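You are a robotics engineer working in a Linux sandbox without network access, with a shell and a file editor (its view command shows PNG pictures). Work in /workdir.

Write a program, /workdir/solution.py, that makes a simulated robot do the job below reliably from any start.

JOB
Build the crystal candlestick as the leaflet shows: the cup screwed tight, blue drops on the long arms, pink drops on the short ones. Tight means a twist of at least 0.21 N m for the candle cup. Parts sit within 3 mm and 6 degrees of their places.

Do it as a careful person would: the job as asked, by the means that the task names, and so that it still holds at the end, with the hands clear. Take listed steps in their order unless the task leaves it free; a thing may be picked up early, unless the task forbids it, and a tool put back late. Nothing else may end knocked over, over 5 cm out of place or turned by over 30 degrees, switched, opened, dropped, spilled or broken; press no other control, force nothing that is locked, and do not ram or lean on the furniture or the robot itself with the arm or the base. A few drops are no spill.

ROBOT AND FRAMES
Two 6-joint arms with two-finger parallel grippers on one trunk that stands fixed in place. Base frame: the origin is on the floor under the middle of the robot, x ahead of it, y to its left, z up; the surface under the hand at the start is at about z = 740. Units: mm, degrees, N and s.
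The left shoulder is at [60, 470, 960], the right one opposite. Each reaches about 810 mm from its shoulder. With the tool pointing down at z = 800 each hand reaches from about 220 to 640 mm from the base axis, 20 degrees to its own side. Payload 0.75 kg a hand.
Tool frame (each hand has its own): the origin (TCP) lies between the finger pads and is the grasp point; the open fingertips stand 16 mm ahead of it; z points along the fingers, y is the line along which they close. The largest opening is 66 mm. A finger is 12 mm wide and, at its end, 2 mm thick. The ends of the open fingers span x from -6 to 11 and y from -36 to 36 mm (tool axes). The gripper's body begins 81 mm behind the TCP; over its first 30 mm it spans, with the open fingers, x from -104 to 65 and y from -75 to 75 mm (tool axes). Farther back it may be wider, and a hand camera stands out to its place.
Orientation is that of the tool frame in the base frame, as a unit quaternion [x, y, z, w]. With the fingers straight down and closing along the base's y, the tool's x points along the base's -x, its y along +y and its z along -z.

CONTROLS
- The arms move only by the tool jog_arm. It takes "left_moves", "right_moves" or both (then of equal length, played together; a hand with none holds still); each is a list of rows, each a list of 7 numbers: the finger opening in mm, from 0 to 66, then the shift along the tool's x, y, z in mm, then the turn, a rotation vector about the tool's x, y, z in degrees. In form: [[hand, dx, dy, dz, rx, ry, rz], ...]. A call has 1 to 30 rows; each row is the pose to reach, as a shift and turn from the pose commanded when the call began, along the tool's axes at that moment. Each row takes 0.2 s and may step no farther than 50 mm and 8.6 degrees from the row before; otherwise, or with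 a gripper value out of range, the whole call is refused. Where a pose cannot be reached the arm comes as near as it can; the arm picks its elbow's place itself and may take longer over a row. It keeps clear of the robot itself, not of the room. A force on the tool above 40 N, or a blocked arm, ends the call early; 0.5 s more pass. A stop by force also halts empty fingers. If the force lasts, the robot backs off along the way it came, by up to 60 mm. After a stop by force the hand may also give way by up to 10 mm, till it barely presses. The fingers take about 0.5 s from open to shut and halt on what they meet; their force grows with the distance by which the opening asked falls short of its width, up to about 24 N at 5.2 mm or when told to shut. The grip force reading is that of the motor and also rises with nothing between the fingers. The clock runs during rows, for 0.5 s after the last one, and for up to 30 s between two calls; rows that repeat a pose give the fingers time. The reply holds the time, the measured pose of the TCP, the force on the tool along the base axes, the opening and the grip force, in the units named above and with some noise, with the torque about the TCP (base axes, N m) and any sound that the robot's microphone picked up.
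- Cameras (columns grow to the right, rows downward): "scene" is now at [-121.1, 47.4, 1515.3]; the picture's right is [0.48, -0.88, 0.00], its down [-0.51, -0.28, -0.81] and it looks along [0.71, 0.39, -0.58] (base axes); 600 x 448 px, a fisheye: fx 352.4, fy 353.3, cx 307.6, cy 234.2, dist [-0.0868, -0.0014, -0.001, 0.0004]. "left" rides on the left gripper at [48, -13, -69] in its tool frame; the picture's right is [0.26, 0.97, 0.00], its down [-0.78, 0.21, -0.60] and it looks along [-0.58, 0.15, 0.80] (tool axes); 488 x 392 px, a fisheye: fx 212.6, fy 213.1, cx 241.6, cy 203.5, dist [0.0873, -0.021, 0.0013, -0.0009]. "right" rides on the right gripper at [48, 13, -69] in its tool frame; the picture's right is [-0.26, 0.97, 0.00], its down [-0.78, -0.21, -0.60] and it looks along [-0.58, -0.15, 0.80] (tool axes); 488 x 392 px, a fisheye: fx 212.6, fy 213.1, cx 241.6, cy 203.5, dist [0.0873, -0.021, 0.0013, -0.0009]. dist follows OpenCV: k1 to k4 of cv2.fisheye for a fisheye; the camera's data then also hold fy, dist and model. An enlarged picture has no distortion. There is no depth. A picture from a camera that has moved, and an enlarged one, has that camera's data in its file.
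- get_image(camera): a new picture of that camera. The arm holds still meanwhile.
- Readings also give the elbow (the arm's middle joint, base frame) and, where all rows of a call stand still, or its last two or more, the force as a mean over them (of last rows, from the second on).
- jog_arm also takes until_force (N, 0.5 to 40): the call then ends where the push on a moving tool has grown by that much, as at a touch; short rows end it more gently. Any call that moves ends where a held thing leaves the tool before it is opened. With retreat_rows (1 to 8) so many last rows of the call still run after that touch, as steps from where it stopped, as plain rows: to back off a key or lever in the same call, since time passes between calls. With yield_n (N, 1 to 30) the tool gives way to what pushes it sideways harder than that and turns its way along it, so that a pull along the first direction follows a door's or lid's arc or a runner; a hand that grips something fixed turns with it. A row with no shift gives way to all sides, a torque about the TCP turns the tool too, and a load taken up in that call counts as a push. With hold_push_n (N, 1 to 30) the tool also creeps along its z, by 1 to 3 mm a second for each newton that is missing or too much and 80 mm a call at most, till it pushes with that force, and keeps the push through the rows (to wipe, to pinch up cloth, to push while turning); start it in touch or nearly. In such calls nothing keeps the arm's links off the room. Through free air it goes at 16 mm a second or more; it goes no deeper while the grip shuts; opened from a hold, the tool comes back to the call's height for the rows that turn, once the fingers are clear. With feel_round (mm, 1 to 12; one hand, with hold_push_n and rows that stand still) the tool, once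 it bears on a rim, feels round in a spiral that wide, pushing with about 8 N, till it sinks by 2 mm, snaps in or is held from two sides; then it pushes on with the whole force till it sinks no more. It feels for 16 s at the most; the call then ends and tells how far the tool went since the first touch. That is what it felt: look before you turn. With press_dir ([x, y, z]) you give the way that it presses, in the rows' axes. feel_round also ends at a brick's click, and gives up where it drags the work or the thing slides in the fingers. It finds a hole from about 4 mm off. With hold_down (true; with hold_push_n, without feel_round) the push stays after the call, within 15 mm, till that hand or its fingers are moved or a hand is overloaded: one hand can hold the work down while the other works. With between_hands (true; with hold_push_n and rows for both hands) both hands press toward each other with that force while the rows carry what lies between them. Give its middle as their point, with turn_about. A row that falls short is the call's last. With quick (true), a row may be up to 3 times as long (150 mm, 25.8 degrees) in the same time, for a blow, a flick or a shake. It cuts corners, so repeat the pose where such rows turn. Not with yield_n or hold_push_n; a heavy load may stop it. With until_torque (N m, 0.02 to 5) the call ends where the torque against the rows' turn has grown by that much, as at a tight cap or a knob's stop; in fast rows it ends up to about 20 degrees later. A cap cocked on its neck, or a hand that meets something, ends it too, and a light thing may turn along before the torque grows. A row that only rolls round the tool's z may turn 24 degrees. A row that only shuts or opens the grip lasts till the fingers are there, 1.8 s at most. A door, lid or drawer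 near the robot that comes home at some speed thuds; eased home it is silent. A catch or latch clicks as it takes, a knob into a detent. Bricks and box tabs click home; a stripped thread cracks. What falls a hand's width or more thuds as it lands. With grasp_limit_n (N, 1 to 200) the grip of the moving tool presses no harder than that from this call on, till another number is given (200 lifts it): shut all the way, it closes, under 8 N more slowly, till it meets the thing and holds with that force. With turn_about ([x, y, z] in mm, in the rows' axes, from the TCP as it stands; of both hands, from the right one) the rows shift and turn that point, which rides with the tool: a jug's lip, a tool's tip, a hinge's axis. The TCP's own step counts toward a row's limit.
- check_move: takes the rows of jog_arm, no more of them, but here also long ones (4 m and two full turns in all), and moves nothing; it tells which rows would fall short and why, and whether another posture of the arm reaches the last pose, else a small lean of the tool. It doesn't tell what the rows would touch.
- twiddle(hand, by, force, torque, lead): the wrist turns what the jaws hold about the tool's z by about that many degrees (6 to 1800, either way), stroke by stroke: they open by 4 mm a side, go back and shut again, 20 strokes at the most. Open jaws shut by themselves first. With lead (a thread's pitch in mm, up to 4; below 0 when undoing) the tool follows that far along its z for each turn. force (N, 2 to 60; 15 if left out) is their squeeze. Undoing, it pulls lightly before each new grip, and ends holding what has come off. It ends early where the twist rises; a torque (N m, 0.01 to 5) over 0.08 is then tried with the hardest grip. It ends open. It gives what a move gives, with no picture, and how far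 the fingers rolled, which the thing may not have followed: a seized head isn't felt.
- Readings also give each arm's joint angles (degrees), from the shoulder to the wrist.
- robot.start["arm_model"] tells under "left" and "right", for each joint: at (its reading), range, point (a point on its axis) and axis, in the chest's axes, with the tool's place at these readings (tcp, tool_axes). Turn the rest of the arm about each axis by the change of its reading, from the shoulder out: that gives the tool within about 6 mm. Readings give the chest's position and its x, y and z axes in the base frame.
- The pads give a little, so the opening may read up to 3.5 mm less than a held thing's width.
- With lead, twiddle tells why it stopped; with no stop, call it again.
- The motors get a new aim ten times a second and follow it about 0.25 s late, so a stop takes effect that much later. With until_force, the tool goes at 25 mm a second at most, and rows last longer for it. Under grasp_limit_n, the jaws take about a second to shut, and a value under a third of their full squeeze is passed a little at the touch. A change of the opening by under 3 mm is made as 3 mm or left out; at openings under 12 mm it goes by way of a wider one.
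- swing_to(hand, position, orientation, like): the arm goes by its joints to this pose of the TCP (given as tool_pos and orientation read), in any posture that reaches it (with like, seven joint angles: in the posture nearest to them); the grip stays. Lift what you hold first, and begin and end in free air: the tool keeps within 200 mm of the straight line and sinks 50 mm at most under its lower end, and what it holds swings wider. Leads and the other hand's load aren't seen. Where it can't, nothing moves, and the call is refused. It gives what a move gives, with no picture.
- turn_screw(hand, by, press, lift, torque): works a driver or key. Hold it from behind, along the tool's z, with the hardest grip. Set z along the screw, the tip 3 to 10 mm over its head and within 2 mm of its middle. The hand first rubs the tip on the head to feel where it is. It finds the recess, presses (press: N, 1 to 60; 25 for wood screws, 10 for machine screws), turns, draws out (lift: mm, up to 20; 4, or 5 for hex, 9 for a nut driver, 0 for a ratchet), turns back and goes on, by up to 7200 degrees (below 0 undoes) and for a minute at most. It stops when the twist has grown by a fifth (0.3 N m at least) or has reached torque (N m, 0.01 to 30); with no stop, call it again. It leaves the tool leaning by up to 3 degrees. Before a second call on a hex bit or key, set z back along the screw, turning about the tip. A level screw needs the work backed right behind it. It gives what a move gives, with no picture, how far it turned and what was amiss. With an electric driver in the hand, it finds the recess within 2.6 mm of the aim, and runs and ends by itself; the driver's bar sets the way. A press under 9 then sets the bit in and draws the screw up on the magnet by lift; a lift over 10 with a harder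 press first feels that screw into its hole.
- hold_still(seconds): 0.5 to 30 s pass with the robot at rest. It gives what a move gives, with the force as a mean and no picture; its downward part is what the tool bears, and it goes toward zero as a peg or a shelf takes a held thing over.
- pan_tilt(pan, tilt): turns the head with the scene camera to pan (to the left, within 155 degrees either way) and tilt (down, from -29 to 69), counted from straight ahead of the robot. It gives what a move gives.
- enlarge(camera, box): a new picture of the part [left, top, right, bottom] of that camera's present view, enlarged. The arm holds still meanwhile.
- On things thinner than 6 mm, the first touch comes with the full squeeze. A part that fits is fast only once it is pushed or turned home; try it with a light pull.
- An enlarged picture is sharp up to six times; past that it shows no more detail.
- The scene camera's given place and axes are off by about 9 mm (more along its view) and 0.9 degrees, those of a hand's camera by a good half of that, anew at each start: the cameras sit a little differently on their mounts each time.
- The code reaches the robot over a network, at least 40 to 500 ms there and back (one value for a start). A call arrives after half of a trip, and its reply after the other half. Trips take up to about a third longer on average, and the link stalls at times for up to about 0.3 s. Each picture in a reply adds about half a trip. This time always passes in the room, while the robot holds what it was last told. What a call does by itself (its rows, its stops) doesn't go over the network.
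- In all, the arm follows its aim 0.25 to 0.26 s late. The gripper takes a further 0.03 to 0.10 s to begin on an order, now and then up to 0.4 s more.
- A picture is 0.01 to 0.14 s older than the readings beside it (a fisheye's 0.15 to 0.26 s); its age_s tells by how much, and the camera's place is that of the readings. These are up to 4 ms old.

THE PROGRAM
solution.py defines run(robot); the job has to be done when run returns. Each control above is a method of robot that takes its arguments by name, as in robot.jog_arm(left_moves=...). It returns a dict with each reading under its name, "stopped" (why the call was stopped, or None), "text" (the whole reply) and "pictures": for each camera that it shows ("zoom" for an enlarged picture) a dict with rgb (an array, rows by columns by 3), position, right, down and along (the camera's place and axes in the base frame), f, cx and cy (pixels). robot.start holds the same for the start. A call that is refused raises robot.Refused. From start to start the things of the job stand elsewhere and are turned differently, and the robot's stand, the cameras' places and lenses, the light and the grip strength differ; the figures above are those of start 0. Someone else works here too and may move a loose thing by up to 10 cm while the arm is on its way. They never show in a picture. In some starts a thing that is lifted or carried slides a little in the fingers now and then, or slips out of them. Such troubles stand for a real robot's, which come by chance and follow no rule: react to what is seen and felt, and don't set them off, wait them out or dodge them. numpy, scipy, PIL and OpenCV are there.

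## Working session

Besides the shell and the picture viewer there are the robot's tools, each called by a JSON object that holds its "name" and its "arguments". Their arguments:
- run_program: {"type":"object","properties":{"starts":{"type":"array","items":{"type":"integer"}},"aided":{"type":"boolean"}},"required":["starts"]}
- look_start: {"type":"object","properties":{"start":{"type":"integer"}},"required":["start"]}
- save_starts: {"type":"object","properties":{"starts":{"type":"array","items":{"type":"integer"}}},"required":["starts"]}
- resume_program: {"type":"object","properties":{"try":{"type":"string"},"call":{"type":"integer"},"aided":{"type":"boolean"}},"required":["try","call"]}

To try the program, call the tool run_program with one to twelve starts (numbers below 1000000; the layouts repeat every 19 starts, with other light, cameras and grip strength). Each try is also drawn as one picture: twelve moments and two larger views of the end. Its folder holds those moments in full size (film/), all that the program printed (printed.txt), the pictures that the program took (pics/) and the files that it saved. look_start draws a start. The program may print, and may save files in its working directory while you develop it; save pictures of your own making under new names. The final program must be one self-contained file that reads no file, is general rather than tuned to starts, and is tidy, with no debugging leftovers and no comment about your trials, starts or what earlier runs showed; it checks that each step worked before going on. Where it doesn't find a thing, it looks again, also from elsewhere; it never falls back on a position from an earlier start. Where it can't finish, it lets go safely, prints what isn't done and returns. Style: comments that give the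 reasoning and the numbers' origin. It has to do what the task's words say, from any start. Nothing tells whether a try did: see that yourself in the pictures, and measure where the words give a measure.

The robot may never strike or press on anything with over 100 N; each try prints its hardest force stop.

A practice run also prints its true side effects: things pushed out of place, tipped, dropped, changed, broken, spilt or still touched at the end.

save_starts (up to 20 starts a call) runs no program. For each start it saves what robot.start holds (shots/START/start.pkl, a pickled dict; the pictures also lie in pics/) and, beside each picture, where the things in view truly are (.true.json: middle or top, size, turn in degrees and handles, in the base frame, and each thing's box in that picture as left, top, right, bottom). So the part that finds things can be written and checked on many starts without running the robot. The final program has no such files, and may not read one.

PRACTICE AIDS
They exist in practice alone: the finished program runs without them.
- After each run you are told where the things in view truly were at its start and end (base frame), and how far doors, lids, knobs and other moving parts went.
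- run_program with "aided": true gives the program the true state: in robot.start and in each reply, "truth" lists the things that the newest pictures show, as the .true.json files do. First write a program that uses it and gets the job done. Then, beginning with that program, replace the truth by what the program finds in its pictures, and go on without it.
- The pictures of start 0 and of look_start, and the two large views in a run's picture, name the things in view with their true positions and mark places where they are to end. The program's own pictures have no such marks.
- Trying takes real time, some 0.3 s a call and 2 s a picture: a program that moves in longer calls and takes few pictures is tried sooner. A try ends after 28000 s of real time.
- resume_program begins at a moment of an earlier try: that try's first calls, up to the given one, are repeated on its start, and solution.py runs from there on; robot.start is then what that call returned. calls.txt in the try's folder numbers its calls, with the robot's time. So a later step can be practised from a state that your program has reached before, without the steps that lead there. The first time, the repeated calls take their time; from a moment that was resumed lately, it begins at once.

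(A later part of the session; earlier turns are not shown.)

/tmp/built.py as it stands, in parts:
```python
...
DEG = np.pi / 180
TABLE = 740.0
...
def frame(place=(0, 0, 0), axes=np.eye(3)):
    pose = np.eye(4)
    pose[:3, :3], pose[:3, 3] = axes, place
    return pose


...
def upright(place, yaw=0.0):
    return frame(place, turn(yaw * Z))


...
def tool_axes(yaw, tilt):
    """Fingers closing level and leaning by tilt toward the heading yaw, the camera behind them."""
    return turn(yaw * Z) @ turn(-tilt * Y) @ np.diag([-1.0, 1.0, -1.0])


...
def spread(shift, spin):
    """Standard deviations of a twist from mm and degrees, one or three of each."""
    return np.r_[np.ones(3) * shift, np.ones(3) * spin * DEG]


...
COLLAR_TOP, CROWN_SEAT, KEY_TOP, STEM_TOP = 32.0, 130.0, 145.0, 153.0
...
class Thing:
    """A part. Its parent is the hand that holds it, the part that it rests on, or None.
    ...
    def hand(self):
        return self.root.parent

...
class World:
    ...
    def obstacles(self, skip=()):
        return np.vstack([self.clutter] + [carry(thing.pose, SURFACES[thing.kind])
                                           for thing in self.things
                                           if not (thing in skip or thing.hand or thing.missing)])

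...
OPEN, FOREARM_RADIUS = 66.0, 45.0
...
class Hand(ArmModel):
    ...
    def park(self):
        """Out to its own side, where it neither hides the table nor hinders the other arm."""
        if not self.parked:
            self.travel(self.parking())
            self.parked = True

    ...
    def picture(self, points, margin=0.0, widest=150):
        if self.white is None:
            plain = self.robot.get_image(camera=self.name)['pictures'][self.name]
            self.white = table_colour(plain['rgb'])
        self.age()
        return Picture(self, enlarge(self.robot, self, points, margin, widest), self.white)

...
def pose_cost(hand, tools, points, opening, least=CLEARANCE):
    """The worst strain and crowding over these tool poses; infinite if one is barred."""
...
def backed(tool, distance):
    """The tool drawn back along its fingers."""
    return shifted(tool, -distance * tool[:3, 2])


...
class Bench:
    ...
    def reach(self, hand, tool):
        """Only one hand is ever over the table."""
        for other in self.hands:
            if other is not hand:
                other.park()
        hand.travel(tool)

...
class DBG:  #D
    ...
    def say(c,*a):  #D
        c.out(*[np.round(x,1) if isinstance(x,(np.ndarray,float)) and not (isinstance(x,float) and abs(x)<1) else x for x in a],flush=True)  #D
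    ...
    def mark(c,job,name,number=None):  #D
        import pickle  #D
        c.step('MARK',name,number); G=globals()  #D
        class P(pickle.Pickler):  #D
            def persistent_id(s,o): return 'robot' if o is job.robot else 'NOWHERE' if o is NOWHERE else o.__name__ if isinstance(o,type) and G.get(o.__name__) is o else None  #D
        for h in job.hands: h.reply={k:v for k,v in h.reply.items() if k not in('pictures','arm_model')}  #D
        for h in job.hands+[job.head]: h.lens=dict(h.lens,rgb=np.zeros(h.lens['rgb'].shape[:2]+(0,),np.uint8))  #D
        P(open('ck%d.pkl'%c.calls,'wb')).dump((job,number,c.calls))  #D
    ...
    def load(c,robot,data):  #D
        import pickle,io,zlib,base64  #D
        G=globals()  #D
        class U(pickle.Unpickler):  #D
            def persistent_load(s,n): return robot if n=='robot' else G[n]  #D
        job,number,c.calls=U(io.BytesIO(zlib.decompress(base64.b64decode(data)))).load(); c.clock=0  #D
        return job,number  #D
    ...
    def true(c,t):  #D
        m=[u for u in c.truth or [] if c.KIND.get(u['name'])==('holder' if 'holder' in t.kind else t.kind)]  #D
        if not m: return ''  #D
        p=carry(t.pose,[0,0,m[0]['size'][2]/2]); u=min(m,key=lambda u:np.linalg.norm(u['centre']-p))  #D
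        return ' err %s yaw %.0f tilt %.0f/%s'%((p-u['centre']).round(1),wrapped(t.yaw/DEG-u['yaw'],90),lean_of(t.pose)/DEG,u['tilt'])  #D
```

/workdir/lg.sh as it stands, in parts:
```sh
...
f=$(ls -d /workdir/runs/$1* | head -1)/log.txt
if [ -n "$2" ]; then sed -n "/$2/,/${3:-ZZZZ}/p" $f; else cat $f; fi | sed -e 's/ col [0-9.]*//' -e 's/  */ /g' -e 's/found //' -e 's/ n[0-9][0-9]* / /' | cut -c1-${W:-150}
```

View /workdir/runs/034_start40/film.png

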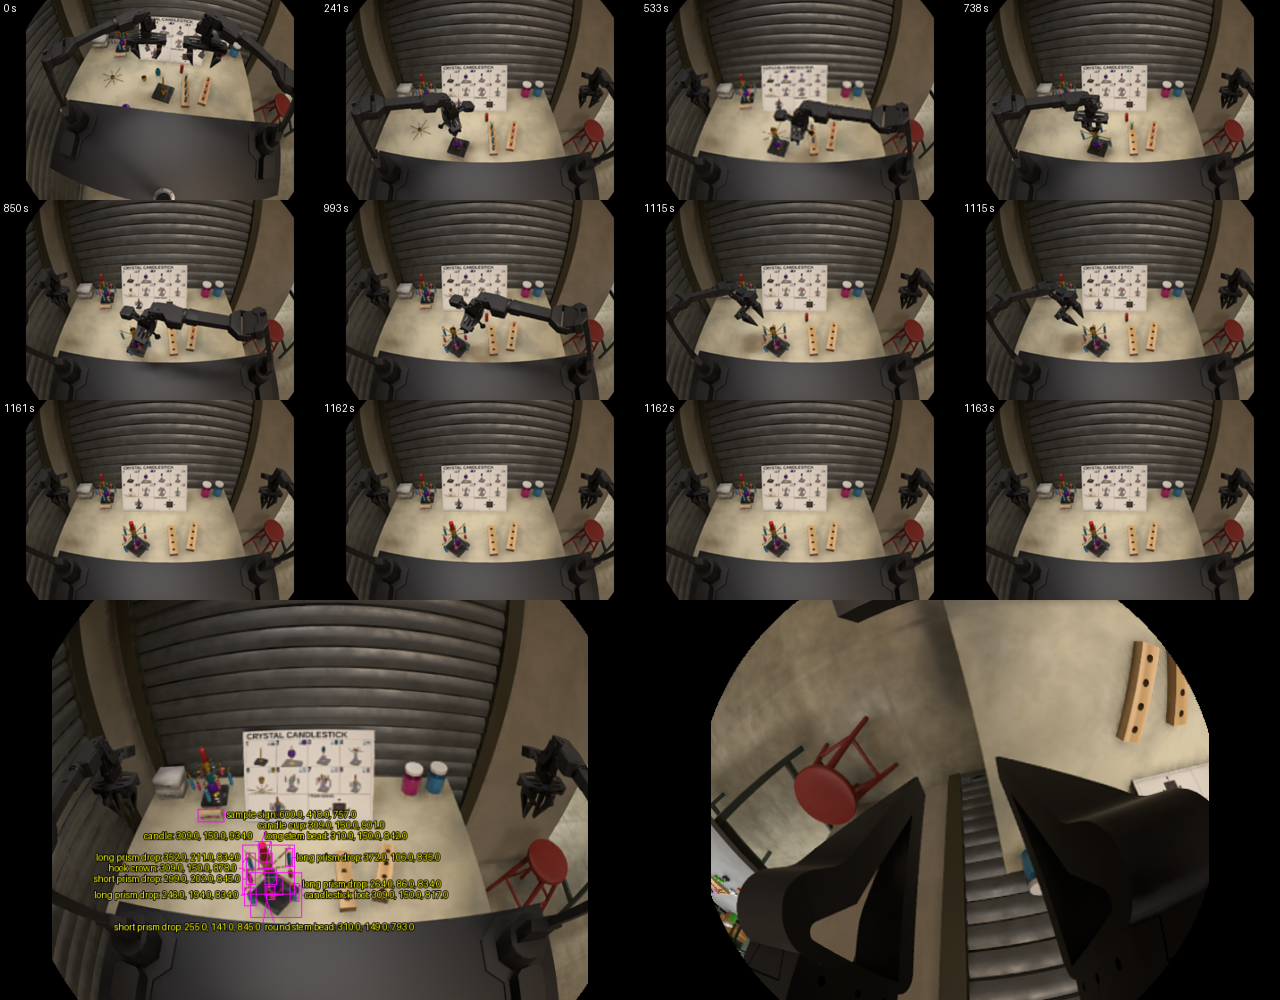

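{"name": "run_program", "arguments": {"starts": [60,61,62,63,64,65,66,67,68,69,70,71], "aided": true}}

```text
start 60: the program ran to its end; ended at 1332 s after 742 calls; force stops 0; side effects: none; picture: runs/035_start60/film.png
truly, at the start (base frame, mm): candlestick foot middle [469.0, 9.0, 817.0], turned -93.0 degrees; round stem bead middle [582.0, -11.0, 761.0], turned -121.0 degrees; long stem bead middle [499.0, -339.0, 768.0], turned 83.0 degrees; hook crown middle [464.0, 249.0, 748.0], turned 167.0 degrees; candle middle [346.0, -32.0, 775.0], turned 165.0 degrees; long prism drop middle [314.0, -106.0, 789.0], turned -10.0 degrees; long prism drop middle [359.0, -114.0, 789.0], turned -10.0 degrees; long prism drop middle [404.0, -123.0, 789.0], turned -10.0 degrees; long prism drop middle [450.0, -131.0, 789.0], turned -10.0 degrees; short prism drop middle [427.0, -209.0, 778.0], turned -8.0 degrees; short prism drop middle [473.0, -216.0, 778.0], turned -8.0 degrees; short prism drop middle [518.0, -222.0, 778.0], turned -8.0 degrees; short prism drop middle [564.0, -229.0, 778.0], turned -8.0 degrees; candle cup middle [599.0, -99.0, 755.0], turned -108.0 degrees; drop holder middle [382.0, -118.0, 753.0], turned -100.0 degrees; drop holder middle [496.0, -219.0, 753.0], turned -98.0 degrees
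truly, at the end (base frame, mm): candlestick foot middle [321.0, 121.0, 817.0], turned 117.0 degrees; round stem bead middle [321.0, 121.0, 793.0], turned 152.0 degrees; long stem bead middle [321.0, 120.0, 842.0], turned -61.0 degrees; hook crown middle [321.0, 121.0, 878.0], turned 26.0 degrees; candle middle [321.0, 121.0, 934.0], turned 103.0 degrees; long prism drop middle [287.0, 188.0, 834.0], turned -64.0 degrees; long prism drop middle [355.0, 54.0, 834.0], turned 116.0 degrees; long prism drop middle [254.0, 87.0, 834.0], turned 26.0 degrees; long prism drop middle [388.0, 155.0, 834.0], turned -154.0 degrees; short prism drop middle [372.0, 105.0, 845.0], turned 161.0 degrees; short prism drop middle [338.0, 173.0, 845.0], turned -108.0 degrees; short prism drop middle [269.0, 137.0, 845.0], turned -19.0 degrees; short prism drop middle [305.0, 69.0, 845.0], turned 71.0 degrees; candle cup middle [321.0, 121.0, 901.0], turned 122.0 degrees; drop holder middle [494.0, -220.0, 753.0], turned -98.0 degrees
The candlestick is built; the cup took 0.30 N m.

start 61: the program ran to its end; ended at 1214 s after 723 calls; force stops 0; side effects: none; picture: runs/035_start61/film.png
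truly, at the start (base frame, mm): candlestick foot middle [350.0, 0.0, 817.0], turned 79.0 degrees; round stem bead middle [298.0, 157.0, 761.0], turned -14.0 degrees; long stem bead middle [390.0, 118.0, 768.0], turned 117.0 degrees; hook crown middle [526.0, 115.0, 748.0], turned -96.0 degrees; candle middle [560.0, -15.0, 775.0], turned 91.0 degrees; long prism drop middle [460.0, -112.0, 789.0], turned 1.0 degrees; long prism drop middle [506.0, -111.0, 789.0], turned 1.0 degrees; long prism drop middle [552.0, -110.0, 789.0], turned 1.0 degrees; long prism drop middle [598.0, -110.0, 789.0], turned 1.0 degrees; short prism drop middle [427.0, -213.0, 778.0], turned -13.0 degrees; short prism drop middle [472.0, -223.0, 778.0], turned -13.0 degrees; short prism drop middle [516.0, -234.0, 778.0], turned -13.0 degrees; short prism drop middle [561.0, -245.0, 778.0], turned -13.0 degrees; candle cup middle [482.0, -14.0, 755.0], turned 64.0 degrees; drop holder middle [494.0, -229.0, 753.0], turned -103.0 degrees; drop holder middle [529.0, -111.0, 753.0], turned -89.0 degrees
truly, at the end (base frame, mm): candlestick foot middle [310.0, 37.0, 817.0], turned 89.0 degrees; round stem bead middle [309.0, 38.0, 793.0], turned 57.0 degrees; long stem bead middle [309.0, 38.0, 842.0], turned 111.0 degrees; hook crown middle [309.0, 38.0, 878.0], turned -92.0 degrees; candle middle [310.0, 38.0, 934.0], turned 112.0 degrees; long prism drop middle [308.0, -37.0, 834.0], turned 88.0 degrees; long prism drop middle [383.0, 34.0, 834.0], turned -2.0 degrees; long prism drop middle [311.0, 114.0, 834.0], turned -92.0 degrees; long prism drop middle [232.0, 39.0, 834.0], turned -2.0 degrees; short prism drop middle [271.0, 77.0, 845.0], turned -47.0 degrees; short prism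 drop middle [348.0, 75.0, 845.0], turned -138.0 degrees; short prism drop middle [270.0, 0.0, 845.0], turned 43.0 degrees; short prism drop middle [347.0, -2.0, 845.0], turned 133.0 degrees; candle cup middle [310.0, 37.0, 901.0], turned 94.0 degrees; drop holder middle [494.0, -230.0, 753.0], turned -103.0 degrees
The candlestick is built; the cup took 0.31 N m.

start 62: the program ran to its end; ended at 1349 s after 784 calls; force stops 0; side effects: none; picture: runs/035_start62/film.png
truly, at the start (base frame, mm): candlestick foot middle [550.0, 22.0, 817.0], turned 178.0 degrees; round stem bead middle [314.0, 106.0, 761.0], turned 152.0 degrees; long stem bead middle [572.0, -76.0, 768.0], turned -78.0 degrees; hook crown middle [465.0, 279.0, 748.0], turned 156.0 degrees; candle middle [355.0, -187.0, 775.0], turned 172.0 degrees; long prism drop middle [305.0, -111.0, 789.0], turned 28.0 degrees; long prism drop middle [346.0, -90.0, 789.0], turned 28.0 degrees; long prism drop middle [387.0, -68.0, 789.0], turned 28.0 degrees; long prism drop middle [427.0, -47.0, 789.0], turned 28.0 degrees; short prism drop middle [431.0, -284.0, 778.0], turned 22.0 degrees; short prism drop middle [473.0, -266.0, 778.0], turned 22.0 degrees; short prism drop middle [516.0, -249.0, 778.0], turned 22.0 degrees; short prism drop middle [558.0, -232.0, 778.0], turned 22.0 degrees; candle cup middle [428.0, 34.0, 755.0], turned 89.0 degrees; drop holder middle [366.0, -79.0, 753.0], turned -62.0 degrees; drop holder middle [494.0, -258.0, 753.0], turned -68.0 degrees
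truly, at the end (base frame, mm): candlestick foot middle [315.0, 107.0, 817.0], turned 135.0 degrees; round stem bead middle [315.0, 107.0, 793.0], turned -128.0 degrees; long stem bead middle [315.0, 107.0, 842.0], turned -134.0 degrees; hook crown middle [315.0, 107.0, 878.0], turned 45.0 degrees; candle middle [315.0, 107.0, 934.0], turned 138.0 degrees; long prism drop middle [261.0, 160.0, 834.0], turned -45.0 degrees; long prism drop middle [262.0, 52.0, 834.0], turned 45.0 degrees; long prism drop middle [368.0, 55.0, 834.0], turned 135.0 degrees; long prism drop middle [368.0, 161.0, 834.0], turned -135.0 degrees; short prism drop middle [368.0, 108.0, 845.0], turned 180.0 degrees; short prism drop middle [314.0, 162.0, 845.0], turned -90.0 degrees; short prism drop middle [261.0, 106.0, 845.0], turned 0.0 degrees; short prism drop middle [316.0, 52.0, 845.0], turned 90.0 degrees; candle cup middle [315.0, 107.0, 901.0], turned 20.0 degrees; drop holder middle [493.0, -259.0, 753.0], turned -68.0 degrees
The candlestick is built; the cup took 0.29 N m.

start 63: the program ran to its end; ended at 1407 s after 755 calls; force stops 0; side effects: none; picture: runs/035_start63/film.png
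truly, at the start (base frame, mm): candlestick foot middle [444.0, 65.0, 817.0], turned 82.0 degrees; round stem bead middle [317.0, 161.0, 761.0], turned 4.0 degrees; long stem bead middle [294.0, -294.0, 768.0], turned -91.0 degrees; hook crown middle [505.0, 289.0, 748.0], turned -67.0 degrees; candle middle [455.0, -36.0, 775.0], turned -22.0 degrees; long prism drop middle [330.0, -128.0, 789.0], turned 9.0 degrees; long prism drop middle [375.0, -121.0, 789.0], turned 9.0 degrees; long prism drop middle [421.0, -115.0, 789.0], turned 9.0 degrees; long prism drop middle [466.0, -108.0, 789.0], turned 9.0 degrees; short prism drop middle [367.0, -206.0, 778.0], turned -11.0 degrees; short prism drop middle [412.0, -215.0, 778.0], turned -11.0 degrees; short prism drop middle [457.0, -224.0, 778.0], turned -11.0 degrees; short prism drop middle [502.0, -233.0, 778.0], turned -11.0 degrees; candle cup middle [290.0, -21.0, 755.0], turned -50.0 degrees; drop holder middle [435.0, -219.0, 753.0], turned -101.0 degrees; drop holder middle [398.0, -118.0, 753.0], turned -81.0 degrees
truly, at the end (base frame, mm): candlestick foot middle [428.0, 115.0, 817.0], turned -72.0 degrees; round stem bead middle [427.0, 115.0, 793.0], turned -89.0 degrees; long stem bead middle [428.0, 115.0, 842.0], turned 27.0 degrees; hook crown middle [428.0, 115.0, 878.0], turned 107.0 degrees; candle middle [427.0, 115.0, 934.0], turned 28.0 degrees; long prism drop middle [405.0, 188.0, 834.0], turned -74.0 degrees; long prism drop middle [357.0, 92.0, 834.0], turned 17.0 degrees; long prism drop middle [451.0, 44.0, 834.0], turned 107.0 degrees; long prism drop middle [500.0, 139.0, 834.0], turned -163.0 degrees; short prism drop middle [477.0, 91.0, 845.0], turned 152.0 degrees; short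 prism drop middle [452.0, 162.0, 845.0], turned -118.0 degrees; short prism drop middle [380.0, 140.0, 845.0], turned -28.0 degrees; short prism drop middle [403.0, 67.0, 845.0], turned 61.0 degrees; candle cup middle [428.0, 115.0, 901.0], turned 148.0 degrees; drop holder middle [434.0, -220.0, 753.0], turned -101.0 degrees
The candlestick is built; the cup took 0.30 N m.

start 64: the program ran to its end; ended at 1468 s after 791 calls; force stops 0; side effects: none; picture: runs/035_start64/film.png
truly, at the start (base frame, mm): candlestick foot middle [554.0, 59.0, 817.0], turned -110.0 degrees; round stem bead middle [302.0, 259.0, 761.0], turned -116.0 degrees; long stem bead middle [326.0, -194.0, 768.0], turned -122.0 degrees; hook crown middle [459.0, 283.0, 748.0], turned 98.0 degrees; candle middle [331.0, 121.0, 775.0], turned -80.0 degrees; long prism drop middle [313.0, 3.0, 789.0], turned -26.0 degrees; long prism drop middle [354.0, -17.0, 789.0], turned -26.0 degrees; long prism drop middle [395.0, -37.0, 789.0], turned -26.0 degrees; long prism drop middle [436.0, -58.0, 789.0], turned -26.0 degrees; short prism drop middle [424.0, -229.0, 778.0], turned 11.0 degrees; short prism drop middle [470.0, -221.0, 778.0], turned 11.0 degrees; short prism drop middle [515.0, -212.0, 778.0], turned 11.0 degrees; short prism drop middle [560.0, -203.0, 778.0], turned 11.0 degrees; candle cup middle [406.0, 84.0, 755.0], turned -9.0 degrees; drop holder middle [374.0, -27.0, 753.0], turned -116.0 degrees; drop holder middle [492.0, -216.0, 753.0], turned -79.0 degrees
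truly, at the end (base frame, mm): candlestick foot middle [350.0, 153.0, 817.0], turned -53.0 degrees; round stem bead middle [351.0, 153.0, 793.0], turned 69.0 degrees; long stem bead middle [350.0, 152.0, 842.0], turned -42.0 degrees; hook crown middle [350.0, 152.0, 878.0], turned -144.0 degrees; candle middle [351.0, 152.0, 934.0], turned -110.0 degrees; long prism drop middle [290.0, 107.0, 834.0], turned 36.0 degrees; long prism drop middle [412.0, 197.0, 834.0], turned 37.0 degrees; long prism drop middle [396.0, 92.0, 834.0], turned 127.0 degrees; long prism drop middle [304.0, 214.0, 834.0], turned -53.0 degrees; short prism drop middle [403.0, 145.0, 845.0], turned 171.0 degrees; short prism drop middle [357.0, 206.0, 845.0], turned -99.0 degrees; short prism drop middle [295.0, 160.0, 845.0], turned -9.0 degrees; short prism drop middle [343.0, 98.0, 845.0], turned 80.0 degrees; candle cup middle [350.0, 153.0, 901.0], turned 69.0 degrees; drop holder middle [491.0, -217.0, 753.0], turned -79.0 degrees
Could not put on the cup: the cup is not where it was.
The candlestick is built; the cup took 0.29 N m.

start 65: the program ran to its end; ended at 1092 s after 733 calls; force stops 0; side effects: none; picture: runs/035_start65/film.png
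truly, at the start (base frame, mm): candlestick foot middle [399.0, 54.0, 817.0], turned 1.0 degrees; round stem bead middle [397.0, 224.0, 761.0], turned -103.0 degrees; long stem bead middle [527.0, 25.0, 768.0], turned -26.0 degrees; hook crown middle [562.0, 246.0, 748.0], turned 82.0 degrees; candle middle [611.0, 93.0, 775.0], turned 73.0 degrees; long prism drop middle [503.0, -92.0, 789.0], turned -2.0 degrees; long prism drop middle [549.0, -93.0, 789.0], turned -2.0 degrees; long prism drop middle [595.0, -95.0, 789.0], turned -2.0 degrees; long prism drop middle [641.0, -97.0, 789.0], turned -2.0 degrees; short prism drop middle [309.0, -233.0, 778.0], turned -17.0 degrees; short prism drop middle [353.0, -246.0, 778.0], turned -17.0 degrees; short prism drop middle [397.0, -260.0, 778.0], turned -17.0 degrees; short prism drop middle [441.0, -273.0, 778.0], turned -17.0 degrees; candle cup middle [324.0, -145.0, 755.0], turned 102.0 degrees; drop holder middle [375.0, -253.0, 753.0], turned -107.0 degrees; drop holder middle [572.0, -94.0, 753.0], turned -92.0 degrees
truly, at the end (base frame, mm): candlestick foot middle [325.0, 64.0, 817.0], turned -38.0 degrees; round stem bead middle [325.0, 65.0, 793.0], turned -159.0 degrees; long stem bead middle [326.0, 64.0, 842.0], turned -69.0 degrees; hook crown middle [326.0, 64.0, 878.0], turned 52.0 degrees; candle middle [325.0, 64.0, 934.0], turned 52.0 degrees; long prism drop middle [280.0, 6.0, 834.0], turned 51.0 degrees; long prism drop middle [385.0, 17.0, 834.0], turned 141.0 degrees; long prism drop middle [372.0, 124.0, 834.0], turned -128.0 degrees; long prism drop middle [266.0, 110.0, 834.0], turned -39.0 degrees; short prism drop middle [318.0, 118.0, 845.0], turned -83.0 degrees; short prism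 drop middle [271.0, 57.0, 845.0], turned 7.0 degrees; short prism drop middle [333.0, 10.0, 845.0], turned 96.0 degrees; candle cup middle [325.0, 64.0, 901.0], turned 132.0 degrees; drop holder middle [375.0, -253.0, 753.0], turned -108.0 degrees
The candlestick is built; the cup took 0.27 N m.

start 66: the program ran to its end; ended at 1222 s after 814 calls; force stops 0; side effects: none; picture: runs/035_start66/film.png
truly, at the start (base frame, mm): candlestick foot middle [525.0, -2.0, 817.0], turned 157.0 degrees; round stem bead middle [346.0, 54.0, 761.0], turned -131.0 degrees; long stem bead middle [632.0, -129.0, 768.0], turned 3.0 degrees; hook crown middle [533.0, 240.0, 748.0], turned 23.0 degrees; candle middle [368.0, -76.0, 775.0], turned 72.0 degrees; long prism drop middle [467.0, -192.0, 789.0], turned -7.0 degrees; long prism drop middle [513.0, -197.0, 789.0], turned -7.0 degrees; long prism drop middle [559.0, -202.0, 789.0], turned -7.0 degrees; long prism drop middle [604.0, -207.0, 789.0], turned -7.0 degrees; short prism drop middle [333.0, -298.0, 778.0], turned 10.0 degrees; short prism drop middle [378.0, -290.0, 778.0], turned 10.0 degrees; short prism drop middle [424.0, -282.0, 778.0], turned 10.0 degrees; short prism drop middle [469.0, -275.0, 778.0], turned 10.0 degrees; candle cup middle [313.0, -49.0, 755.0], turned 166.0 degrees; drop holder middle [401.0, -286.0, 753.0], turned -80.0 degrees; drop holder middle [536.0, -199.0, 753.0], turned -97.0 degrees
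truly, at the end (base frame, mm): candlestick foot middle [330.0, 110.0, 817.0], turned 38.0 degrees; round stem bead middle [330.0, 110.0, 793.0], turned -108.0 degrees; long stem bead middle [331.0, 110.0, 842.0], turned -16.0 degrees; hook crown middle [330.0, 110.0, 878.0], turned -143.0 degrees; candle middle [331.0, 110.0, 934.0], turned 49.0 degrees; long prism drop middle [283.0, 169.0, 834.0], turned -53.0 degrees; long prism drop middle [269.0, 62.0, 834.0], turned 37.0 degrees; long prism drop middle [376.0, 51.0, 834.0], turned 128.0 degrees; long prism drop middle [390.0, 157.0, 834.0], turned -143.0 degrees; short prism drop middle [336.0, 164.0, 845.0], turned -97.0 degrees; short prism drop middle [276.0, 116.0, 845.0], turned -8.0 degrees; short prism drop middle [324.0, 56.0, 845.0], turned 83.0 degrees; candle cup middle [330.0, 110.0, 901.0], turned 25.0 degrees; drop holder middle [401.0, -286.0, 753.0], turned -80.0 degrees
The candlestick is built; the cup took 0.30 N m.

start 67: the program ran to its end; ended at 1501 s after 925 calls; force stops 0; side effects: none; picture: runs/035_start67/film.png
truly, at the start (base frame, mm): candlestick foot middle [544.0, 20.0, 817.0], turned -164.0 degrees; round stem bead middle [318.0, 161.0, 761.0], turned -98.0 degrees; long stem bead middle [350.0, 7.0, 768.0], turned -18.0 degrees; hook crown middle [477.0, 246.0, 748.0], turned 89.0 degrees; candle middle [586.0, -289.0, 775.0], turned -93.0 degrees; long prism drop middle [404.0, -104.0, 789.0], turned 5.0 degrees; long prism drop middle [450.0, -100.0, 789.0], turned 5.0 degrees; long prism drop middle [496.0, -95.0, 789.0], turned 5.0 degrees; long prism drop middle [541.0, -91.0, 789.0], turned 5.0 degrees; short prism drop middle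 [436.0, -180.0, 778.0], turned 0.0 degrees; short prism drop middle [482.0, -180.0, 778.0], turned 0.0 degrees; short prism drop middle [528.0, -181.0, 778.0], turned 0.0 degrees; short prism drop middle [574.0, -181.0, 778.0], turned 0.0 degrees; candle cup middle [347.0, -199.0, 755.0], turned 46.0 degrees; drop holder middle [473.0, -97.0, 753.0], turned -85.0 degrees; drop holder middle [505.0, -180.0, 753.0], turned -90.0 degrees
truly, at the end (base frame, mm): candlestick foot middle [318.0, 128.0, 817.0], turned 32.0 degrees; round stem bead middle [318.0, 128.0, 793.0], turned -148.0 degrees; long stem bead middle [318.0, 128.0, 842.0], turned -117.0 degrees; hook crown middle [318.0, 128.0, 878.0], turned -58.0 degrees; candle middle [318.0, 127.0, 934.0], turned -77.0 degrees; long prism drop middle [277.0, 192.0, 834.0], turned -58.0 degrees; long prism drop middle [255.0, 88.0, 834.0], turned 31.0 degrees; long prism drop middle [358.0, 65.0, 834.0], turned 122.0 degrees; long prism drop middle [381.0, 168.0, 834.0], turned -149.0 degrees; short prism drop middle [369.0, 116.0, 845.0], turned 166.0 degrees; short prism drop middle [329.0, 180.0, 845.0], turned -103.0 degrees; short prism drop middle [265.0, 139.0, 845.0], turned -14.0 degrees; short prism drop middle [306.0, 76.0, 845.0], turned 77.0 degrees; candle cup middle [318.0, 128.0, 901.0], turned -103.0 degrees
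Could not put on the round bead: the foot is not where it was.
Could not put on the cup: the cup has slipped out.
The candlestick is built; the cup took 0.29 N m.

start 68: the program ran to its end; ended at 1176 s after 727 calls; force stops 0; side effects: none; picture: runs/035_start68/film.png
truly, at the start (base frame, mm): candlestick foot middle [403.0, 22.0, 817.0], turned 13.0 degrees; round stem bead middle [467.0, 177.0, 761.0], turned -71.0 degrees; long stem bead middle [277.0, -224.0, 768.0], turned -116.0 degrees; hook crown middle [379.0, 375.0, 748.0], turned -102.0 degrees; candle middle [403.0, 118.0, 775.0], turned -114.0 degrees; long prism drop middle [380.0, -136.0, 789.0], turned 10.0 degrees; long prism drop middle [426.0, -127.0, 789.0], turned 10.0 degrees; long prism drop middle [471.0, -119.0, 789.0], turned 10.0 degrees; long prism drop middle [516.0, -111.0, 789.0], turned 10.0 degrees; short prism drop middle [377.0, -235.0, 778.0], turned 12.0 degrees; short prism drop middle [422.0, -226.0, 778.0], turned 12.0 degrees; short prism drop middle [467.0, -217.0, 778.0], turned 12.0 degrees; short prism drop middle [512.0, -208.0, 778.0], turned 12.0 degrees; candle cup middle [564.0, 83.0, 755.0], turned 28.0 degrees; drop holder middle [448.0, -123.0, 753.0], turned -80.0 degrees; drop holder middle [445.0, -221.0, 753.0], turned -78.0 degrees
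truly, at the end (base frame, mm): candlestick foot middle [330.0, 58.0, 817.0], turned -29.0 degrees; round stem bead middle [330.0, 58.0, 793.0], turned -98.0 degrees; long stem bead middle [329.0, 58.0, 842.0], turned 144.0 degrees; hook crown middle [330.0, 59.0, 878.0], turned 150.0 degrees; candle middle [330.0, 59.0, 934.0], turned 166.0 degrees; long prism drop middle [293.0, -7.0, 834.0], turned 60.0 degrees; long prism drop middle [263.0, 95.0, 834.0], turned -30.0 degrees; long prism drop middle [395.0, 23.0, 834.0], turned 151.0 degrees; long prism drop middle [366.0, 125.0, 834.0], turned -119.0 degrees; short prism drop middle [380.0, 73.0, 845.0], turned -165.0 degrees; short prism drop middle [315.0, 111.0, 845.0], turned -75.0 degrees; short prism drop middle [278.0, 43.0, 845.0], turned 15.0 degrees; short prism drop middle [345.0, 7.0, 845.0], turned 105.0 degrees; candle cup middle [330.0, 58.0, 901.0], turned -40.0 degrees; drop holder middle [441.0, -223.0, 753.0], turned -78.0 degrees
The candlestick is built; the cup took 0.28 N m.

start 69: the program ran to its end; ended at 1363 s after 728 calls; force stops 0; side effects: none; picture: runs/035_start69/film.png
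truly, at the start (base frame, mm): candlestick foot middle [568.0, 108.0, 817.0], turned 63.0 degrees; round stem bead middle [310.0, 168.0, 761.0], turned -154.0 degrees; long stem bead middle [564.0, -90.0, 768.0], turned -115.0 degrees; hook crown middle [505.0, 340.0, 748.0], turned -165.0 degrees; candle middle [447.0, -22.0, 775.0], turned -93.0 degrees; long prism drop middle [283.0, -86.0, 789.0], turned -6.0 degrees; long prism drop middle [329.0, -91.0, 789.0], turned -6.0 degrees; long prism drop middle [375.0, -95.0, 789.0], turned -6.0 degrees; long prism drop middle [420.0, -100.0, 789.0], turned -6.0 degrees; short prism drop middle [439.0, -169.0, 778.0], turned -2.0 degrees; short prism drop middle [485.0, -170.0, 778.0], turned -2.0 degrees; short prism drop middle [531.0, -171.0, 778.0], turned -2.0 degrees; short prism drop middle [577.0, -172.0, 778.0], turned -2.0 degrees; candle cup middle [418.0, 114.0, 755.0], turned 124.0 degrees; drop holder middle [352.0, -93.0, 753.0], turned -96.0 degrees; drop holder middle [508.0, -171.0, 753.0], turned -92.0 degrees
truly, at the end (base frame, mm): candlestick foot middle [316.0, 110.0, 817.0], turned -40.0 degrees; round stem bead middle [316.0, 111.0, 793.0], turned -123.0 degrees; long stem bead middle [316.0, 110.0, 842.0], turned -173.0 degrees; hook crown middle [316.0, 110.0, 878.0], turned 50.0 degrees; candle middle [316.0, 110.0, 934.0], turned -107.0 degrees; long prism drop middle [258.0, 158.0, 834.0], turned -40.0 degrees; long prism drop middle [268.0, 52.0, 834.0], turned 50.0 degrees; long prism drop middle [375.0, 61.0, 834.0], turned 141.0 degrees; long prism drop middle [364.0, 168.0, 834.0], turned -130.0 degrees; short prism drop middle [311.0, 164.0, 845.0], turned -85.0 degrees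; short prism drop middle [262.0, 105.0, 845.0], turned 4.0 degrees; short prism drop middle [321.0, 56.0, 845.0], turned 95.0 degrees; candle cup middle [316.0, 110.0, 901.0], turned 54.0 degrees
Could not put on the cup: the cup has slipped out.
The candlestick is built; the cup took 0.31 N m.

start 70: the program ran to its end; ended at 1295 s after 873 calls; force stops 0; side effects: none; picture: runs/035_start70/film.png
truly, at the start (base frame, mm): candlestick foot middle [581.0, 199.0, 817.0], turned -84.0 degrees; round stem bead middle [334.0, 233.0, 761.0], turned 8.0 degrees; long stem bead middle [431.0, 123.0, 768.0], turned 53.0 degrees; hook crown middle [582.0, 385.0, 748.0], turned -90.0 degrees; candle middle [428.0, 258.0, 775.0], turned 46.0 degrees; long prism drop middle [361.0, -38.0, 789.0], turned 16.0 degrees; long prism drop middle [405.0, -26.0, 789.0], turned 16.0 degrees; long prism drop middle [450.0, -13.0, 789.0], turned 16.0 degrees; long prism drop middle [494.0, -1.0, 789.0], turned 16.0 degrees; short prism drop middle [349.0, -144.0, 778.0], turned -17.0 degrees; short prism drop middle [393.0, -157.0, 778.0], turned -17.0 degrees; short prism drop middle [437.0, -171.0, 778.0], turned -17.0 degrees; short prism drop middle [481.0, -184.0, 778.0], turned -17.0 degrees; candle cup middle [287.0, 38.0, 755.0], turned -36.0 degrees; drop holder middle [415.0, -164.0, 753.0], turned -107.0 degrees; drop holder middle [427.0, -20.0, 753.0], turned -74.0 degrees
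truly, at the end (base frame, mm): candlestick foot middle [311.0, 112.0, 817.0], turned 147.0 degrees; round stem bead middle [311.0, 111.0, 793.0], turned -124.0 degrees; long stem bead middle [311.0, 112.0, 842.0], turned -45.0 degrees; hook crown middle [311.0, 112.0, 878.0], turned 147.0 degrees; candle middle [311.0, 112.0, 934.0], turned 21.0 degrees; long prism drop middle [247.0, 153.0, 834.0], turned -33.0 degrees; long prism drop middle [375.0, 72.0, 834.0], turned 147.0 degrees; long prism drop middle [271.0, 49.0, 834.0], turned 55.0 degrees; long prism drop middle [351.0, 177.0, 834.0], turned -123.0 degrees; short prism drop middle [298.0, 165.0, 845.0], turned -78.0 degrees; short prism drop middle [258.0, 100.0, 845.0], turned 12.0 degrees; short prism drop middle [322.0, 59.0, 845.0], turned 102.0 degrees; candle cup middle [311.0, 112.0, 901.0], turned 85.0 degrees
The candlestick is built; the cup took 0.32 N m.

start 71: the program ran to its end; ended at 1302 s after 688 calls; force stops 0; side effects: none; picture: runs/035_start71/film.png
truly, at the start (base frame, mm): candlestick foot middle [521.0, 27.0, 817.0], turned 165.0 degrees; round stem bead middle [387.0, 62.0, 761.0], turned -169.0 degrees; long stem bead middle [333.0, -210.0, 768.0], turned 74.0 degrees; hook crown middle [477.0, 228.0, 748.0], turned 41.0 degrees; candle middle [479.0, -139.0, 775.0], turned 174.0 degrees; long prism drop middle [440.0, -235.0, 789.0], turned 1.0 degrees; long prism drop middle [486.0, -234.0, 789.0], turned 1.0 degrees; long prism drop middle [532.0, -233.0, 789.0], turned 1.0 degrees; short prism drop middle [413.0, -320.0, 778.0], turned -12.0 degrees; short prism drop middle [458.0, -330.0, 778.0], turned -12.0 degrees; short prism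 drop middle [503.0, -339.0, 778.0], turned -12.0 degrees; short prism drop middle [548.0, -349.0, 778.0], turned -12.0 degrees; candle cup middle [554.0, -76.0, 755.0], turned -151.0 degrees; drop holder middle [481.0, -335.0, 753.0], turned -102.0 degrees; drop holder middle [509.0, -233.0, 753.0], turned -89.0 degrees
truly, at the end (base frame, mm): candlestick foot middle [313.0, 68.0, 817.0], turned 140.0 degrees; round stem bead middle [314.0, 68.0, 793.0], turned 175.0 degrees; long stem bead middle [313.0, 68.0, 842.0], turned 153.0 degrees; hook crown middle [313.0, 68.0, 878.0], turned -40.0 degrees; candle middle [313.0, 68.0, 934.0], turned -160.0 degrees; long prism drop middle [265.0, 10.0, 834.0], turned 50.0 degrees; long prism drop middle [372.0, 21.0, 834.0], turned 140.0 degrees; long prism drop middle [361.0, 128.0, 834.0], turned -130.0 degrees; long prism drop middle [254.0, 117.0, 834.0], turned -40.0 degrees; short prism drop middle [307.0, 122.0, 845.0], turned -85.0 degrees; short prism drop middle [366.0, 72.0, 845.0], turned 5.0 degrees; short prism drop middle [259.0, 62.0, 845.0], turned 5.0 degrees; short prism drop middle [319.0, 14.0, 845.0], turned 95.0 degrees; candle cup middle [313.0, 68.0, 901.0], turned -124.0 degrees; drop holder middle [481.0, -335.0, 753.0], turned -102.0 degrees; drop holder middle [506.0, -234.0, 753.0], turned -88.0 degrees
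The candlestick is built; the cup took 0.30 N m.
```

```bash
cd /workdir; python3 rep.py 035 170; for r in 67 69; do echo; grep -n -B14 -A12 "cup has slipped" runs/035_start$r/log.txt | sed -e 's/ col [0-9.]*//' -e 's/  */ /g' | cut -c1-190; done
```

```text
035_start60 | tight 0.11 0.30 | strokes 5 | turns 75 180 75 75 90 | off 12 (7) | seat 9 | aims 5 | dev -0.9 -0.9 -0.9 -0.9 -0.5 0.7 0.4 0.4 tilt<=3 yaw<=1 | rej {'fingers': 1}
035_start61 | tight 0.11 0.31 | strokes 5 | turns 105 90 45 90 | off  (6) | seat 9 | aims 5 | dev -1.5 -2.4 0.5 1.5 1.2 -0.3 0.5 0.5 tilt<=2 yaw<=2 | rej {'fingers': 3, 'blue': 1}
035_start62 | tight 0.29 | strokes 5 | turns 105 105 45 90 90 | off 8 (7) | seat 10 | aims 5 | dev -0.3 0.4 -1.8 -0.3 -1.0 1.0 0.0 1.0 tilt<=3 yaw<=0 | rej {'fingers': 2}
035_start63 | tight 0.15 0.30 | strokes 5 | turns 90 75 105 135 75 | off -9 -10 (6) | seat 9 | aims 5 | dev 0.5 -1.4 -1.4 -0.1 0.6 -1.2 0.1 0.1 tilt<=4 yaw<=2 | rej {'candle': 1}
035_start64 | tight 0.29 | strokes 5 | turns 75 105 75 | off  (5) | seat 11 | aims 5 | dev -0.7 0.3 0.0 0.8 -0.5 0.0 1.5 0.9 tilt<=2 yaw<=2 | rej {'fingers': 3, 'cup': 2}
     == call 206 t 408 SETBACK put on the cup the cup is not where it was
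     == call 213 t 423 search cup
035_start65 | tight 0.27 | strokes 5 | turns 30 90 90 75 90 | off  (6) | seat 8 | aims 5 | dev -2.3 -0.2 -0.1 -0.8 0.5 0.5 0.9 0.5 tilt<=3 yaw<=1 | rej {'fingers': 2}
035_start66 | tight 0.30 | strokes 5 | turns 60 75 90 60 90 75 | off -11 -9 (8) | seat 10 | aims 5 | dev -0.6 1.6 -1.2 0.2 0.3 0.3 0.3 0.3 tilt<=4 yaw<=1 | rej {'fingers': 3}
035_start67 | tight 0.29 | strokes 5 | turns 30 90 75 75 90 90 | off  (11) | seat 12 | aims 5 | dev 0.0 -1.4 -1.4 -1.4 -1.6 -0.8 0.1 -0.6 tilt<=3 yaw<=1 | rej {'fingers': 2, 'foot': 2, 'cup': 14}
     == call 95 t 170 SETBACK put on the round bead the foot is not where it was
           call {} STOP: stopped in row 5 (right hand): the held thing left the tool; the commanded pose is now the measured one F [0.4, 0.3, 0.1] T [0.06, 0.21, 0.04] []
     == call 225 t 392 SETBACK put on the cup the cup has slipped out
     == call 232 t 403 search cup
035_start68 | tight 0.20 0.28 | strokes 5 | turns 75 75 75 75 90 | off  (7) | seat 9 | aims 5 | dev -0.8 0.3 -1.9 -0.4 -1.9 0.6 0.3 -0.4 tilt<=3 yaw<=1 | rej {'fingers': 3}
035_start69 | tight 0.12 0.31 | strokes 5 | turns 240 105 90 | off  (6) | seat 8 | aims 5 | dev -0.7 -0.7 0.7 -0.7 -1.8 0.2 0.2 0.2 tilt<=2 yaw<=1 | rej {'fingers': 2, 'cup': 14}
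           call {} STOP: stopped in row 8 (left hand): the held thing left the tool; the commanded pose is now the measured one F [-1.9, 1.9, -0.2] T [-0.13, -0.09, 0.03] []
     == call 202 t 378 SETBACK put on the cup the cup has slipped out
     == call 209 t 388 search cup
035_start70 | tight 0.32 | strokes 5 | turns 60 150 60 90 75 | off -9 (8) | seat 13 | aims 5 | dev 0.0 -0.5 -1.4 0.3 -1.6 0.6 0.3 0.1 tilt<=4 yaw<=2 | rej {'fingers': 2}
035_start71 | tight 0.30 | strokes 5 | turns 120 75 60 90 | off  (8) | seat 8 | aims 5 | dev -0.7 -0.6 0.8 0.7 0.3 -0.8 0.3 0.3 tilt<=4 yaw<=0 | rej {'fingers': 2}

177- down to 146.0 is at [ -0.1 0.1 146.2] [0.4, -0.1, 3.3] TRUE [0. 0.] z 146.0 yaw -90 tilt 0/0 foot [318.0, 124.0] 134
178- down to 133.0 is at [ 0.1 -0.1 132.9] [0.7, -0.6, 2.6] TRUE [0. 0.] z 133.0 yaw -90 tilt 0/0 foot [318.0, 124.0] 134
179- down to 130.0 is at [ 0.1 0. 130.1] [2.2, -3.4, 8.7] TRUE [0. 0.] z 130.0 yaw -90 tilt 0/0 foot [318.0, 124.0] 134
180- fit#108 left crown n486 found 0.85 mah 0.3 [ 0.3 0.1 -0.3 -0.1 0.1 0. ] err [-3.1 -0.5 0. ] yaw 0 tilt 0/0
181- fit#109 left crown n538 found 0.86 mah 0.4 [ 0.1 -0. -0.3 -0.1 -0. 0. ] err [-3.2 -0.4 0. ] yaw 0 tilt 0/0
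182-== call 215 t 368 MARK put on the cup None
183-== call 215 t 368 take cup right tilt 30.0
184- fit#110 right cup n208 found 0.79 mah 0.8 [ 0.1 0.7 -0.5 -0.6 -3.5 1.6] err [-3.6 -1. 0.5] yaw 35 tilt 0/0
185- fit#111 right cup n259 found 0.72 mah 2.3 [ 0.3 0.7 -0.9 -0.2 -0.1 -0.2] err [-3.8 -1.3 0.5] yaw 35 tilt 0/0
186- fit#112 right cup n268 found 0.61 mah 4.8 [ 0.5 -0.3 -1.3 -0.2 -0.2 0.2] err [-3.5 -1.4 0.5] yaw 35 tilt 0/0
187- settled 0 [-0.7 -0.4 -0.7 0.1 0.1 -0.1]
188- width 28.3
189-== call 224 t 389 bring cup
190- call {} STOP: stopped in row 5 (right hand): the held thing left the tool; the commanded pose is now the measured one F [0.4, 0.3, 0.1] T [0.06, 0.21, 0.04] []
191:== call 225 t 392 SETBACK put on the cup the cup has slipped out
192- fit#113 scene foot n92 found 0.95 mah 0.4 [-1.6 0.8 2.5 -0.1 -0.1 -0.2] err [-3.4 0.7 -0.5] yaw 1 tilt 0/0
193- fit#114 scene blue holder n53 found 0.87 mah 3.1 [-0.1 4.5 4.9 0. -0. -0. ] 
194- fit#115 scene pink holder n27 found 0.96 mah 0.1 [ 0.7 0.3 3.7 -0. -0.1 -0.1] 
195- fit scene cup too few 16
196-survey cup 0.7 [ 369. -181. 740.]
197-== call 232 t 403 search cup
198- fit#116 right cup n120 found 0.52 mah 14.4 REJECTED [-4.8 -2.5 9.9 -0.1 1.5 -1.3] 
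199- fit#117 right cup n32 found 0.78 mah 1.8 [-1.7 -9.1 15.4 -0.3 -3.1 2.2] err [-3.2 -0.3 1.5] yaw -8 tilt 0/71
200- tried cup fit_standing [ 375. -180. 740.] 0.78
201- fit#118 right cup n34 found 0.88 mah 17.1 [ -4.3 -3.5 5.3 -10.7 31.6 -19.6] err [-2.5 -1.8 -1.2] yaw -35 tilt 77/71
202- fit#119 right cup n33 found 0.97 mah 4.5 [ -3.3 -5.6 5.8 -11. 10.6 -5.2] err [-3.2 -1.7 -1.1] yaw 42 tilt 78/71
203- fit#120 right cup n33 found 0.97 mah 5.1 [ -2.4 -4.5 5. -11.9 -7.9 11.7] err [-2.7 -1.2 -1. ] yaw -43 tilt 79/71

164- down to 146.0 is at [ 0.4 -0.5 147.7] [0.0, 0.4, 2.8] TRUE [1. 0.] z 148.0 yaw 91 tilt 1/0 foot [316.0, 107.0] 44
165- down to 133.0 is at [ 0.3 0. 134.5] [0.3, -0.1, 2.9] TRUE [1. 0.] z 134.0 yaw 91 tilt 1/0 foot [316.0, 107.0] 44
166- down to 130.0 is at [ -0.5 0.3 130.1] [-0.7, 1.8, 2.5] TRUE [0. 0.] z 130.0 yaw 91 tilt 0/0 foot [316.0, 107.0] 44
167- fit#107 left crown n478 found 0.85 mah 0.2 [-0.3 -0.5 -0.2 -0.1 0.1 -0.1] err [ 1.5 -3.2 -0. ] yaw -0 tilt 0/0
168- fit#108 left crown n532 found 0.85 mah 0.7 [ 0. -0.2 0.1 -0.1 0. -0. ] err [ 1.5 -3.1 -0. ] yaw -0 tilt 0/0
169-== call 193 t 357 MARK put on the cup None
170-== call 193 t 357 take cup left tilt 0.0
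171- fit#109 left cup n200 found 0.87 mah 0.3 [ 0.1 0.3 -0.9 0.1 0.4 -0.4] err [ 2.1 -2.2 0.5] yaw -20 tilt 0/0
172- fit#110 left cup n275 found 0.82 mah 0.3 [ 0.1 0.2 -1. 0. 0. -0.1] err [ 2.1 -2.2 0.5] yaw -20 tilt 0/0
173- fit#111 left cup n276 found 0.86 mah 1.1 [-0.2 0.2 -0.6 -0.1 -0. 0.1] err [ 2.1 -2.2 0.5] yaw -20 tilt 0/0
174- settled 0 [-0.9 -0.5 -0.8 -0.1 -0.1 -0.4]
175- width 28.1
176-== call 201 t 374 bring cup
177- call {} STOP: stopped in row 8 (left hand): the held thing left the tool; the commanded pose is now the measured one F [-1.9, 1.9, -0.2] T [-0.13, -0.09, 0.03] []
178:== call 202 t 378 SETBACK put on the cup the cup has slipped out
179- fit#112 scene foot n90 found 0.94 mah 1.0 [-2.2 2.1 11.8 -0. 0. -0. ] err [ 2.5 -2.4 -0.5] yaw 1 tilt 0/0
180- fit#113 scene candle n29 found 1.00 mah 0.6 [ 2.1 0.8 13.2 -0.1 -0.1 -0.1] err [ 3.5 -1.8 0.7] yaw 3 tilt 0/0
181- fit#114 scene blue holder n54 found 0.96 mah 0.4 [-0.2 0.8 2.7 0.1 -0. 0.1] 
182- fit#115 scene pink holder n34 found 0.97 mah 0.0 [ 0. -0.3 0.4 -0. 0.1 0.2] 
183- fit scene cup too few 19
184-survey cup 0.65 [425. 217. 740.]
185-== call 209 t 388 search cup
186- fit#116 left cup n122 found 0.47 mah 6.6 REJECTED [ 3.5 -0.6 3.6 -0.1 -2.7 1.9] 
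187- fit#117 left cup n33 found 0.79 mah 0.6 [ 0.8 -5.3 3.1 0.2 -2.7 1.9] err [-7.7 3.1 1.5] yaw 17 tilt 0/71
188- tried cup fit_standing [430. 220. 740.] 0.79
189- fit#118 left cup n32 found 0.56 mah 6.5 [ 0.4 -5.1 19.1 14.3 -9.4 1.2] err [-2. -0.2 2.3] yaw 12 tilt 104/71
190- fit#119 left cup n35 found 0.71 mah 11.1 [ 1.5 9. -26.6 -9.1 1.6 18.7] err [-6.4 0.9 -1.7] yaw -35 tilt 72/71
```

```bash
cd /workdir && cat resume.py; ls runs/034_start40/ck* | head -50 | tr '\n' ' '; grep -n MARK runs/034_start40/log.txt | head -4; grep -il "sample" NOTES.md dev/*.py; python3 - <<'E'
import json
d=json.load(open('/workdir/shots/2/pics/000_scene.true.json')); d=d if isinstance(d,list) else d['things']
print([(t['name'],t['centre']) for t in d if 'sample' in t['name'] or 'leaf' in t['name']]); print(d[5])
E
```

```text
# resume.py RUN CALL [body.py] : solution.py that loads a checkpoint; body gets `job`, `robot`, `number`
import sys,glob,zlib,base64,build,textwrap
d=glob.glob('/workdir/runs/%s*'%sys.argv[1])[0]
data=base64.b64encode(zlib.compress(open('%s/ck%s.pkl'%(d,sys.argv[2]),'rb').read())).decode()
body=open(sys.argv[3]).read() if len(sys.argv)>3 else 'job.build()\n'
open('/workdir/solution.py','w').write(build.text()+'\ndef run(robot):\n    robot=DBG.start(robot); job,number=DBG.load(robot,%r)\n'%data+textwrap.indent(body,'    '))
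print(d.split('/')[-1])
runs/034_start40/ck0.pkl runs/034_start40/ck112.pkl runs/034_start40/ck123.pkl runs/034_start40/ck141.pkl runs/034_start40/ck152.pkl runs/034_start40/ck169.pkl runs/034_start40/ck180.pkl runs/034_start40/ck197.pkl runs/034_start40/ck204.pkl runs/034_start40/ck265.pkl runs/034_start40/ck304.pkl runs/034_start40/ck360.pkl runs/034_start40/ck395.pkl runs/034_start40/ck453.pkl runs/034_start40/ck470.pkl runs/034_start40/ck502.pkl runs/034_start40/ck537.pkl runs/034_start40/ck57.pkl runs/034_start40/ck571.pkl runs/034_start40/ck592.pkl runs/034_start40/ck627.pkl runs/034_start40/ck646.pkl runs/034_start40/ck679.pkl runs/034_start40/ck719.pkl runs/034_start40/ck739.pkl runs/034_start40/ck748.pkl runs/034_start40/ck89.pkl 1:== call 0 t 0 MARK find the parts None
86:== call 57 t 98 MARK stand the foot within reach None
106:== call 89 t 152 MARK put on the round bead None
120:== call 112 t 196 MARK over round bead None
dev/t2.py
dev/t3.py
[]
{'name': 'long prism drop', 'centre': [286.0, -47.0, 789.0], 'size': [14.0, 20.0, 82.0], 'yaw': 3.0, 'tilt': 0, 'foot_top_z': [748.0, 830.0], 'box': [320, 190, 328, 209]}
```

```bash
cd /workdir && cat > /tmp/body.py <<'E'
W=job.world; hand=job.hands[0]
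foot=Thing(W.errors,'foot',upright([668,425,TABLE]),spread([20,20,0.1],[.15,.15,20])); 
crown=Thing(W.errors,'crown',upright(CROWN_SEAT*Z),spread(.2,.3),foot)
import pickle
out=[]
for yaw,tilt,d in ((0,50,190),(25,55,170),(-15,55,170),(10,35,130),(40,45,150),(0,65,170)):
    tool=backed(frame([665,425,870],tool_axes(yaw*DEG,tilt*DEG)),d)
    if np.isinf(pose_cost(hand,[tool],W.obstacles(),OPEN,(20,20,3))): DBG.say('skip',yaw,tilt); continue
    job.reach(hand,tool)
    p=hand.picture(np.array([[665,425,860.]]),115); out.append((p.rgb,p.focal,p.middle,hand.q))
    job.__dict__.setdefault('shots',[]).append(p)
    DBG.mark(job,'shot')
hand.park()
E
python3 resume.py 034_start40 57 /tmp/body.py
```

```text
034_start40
```

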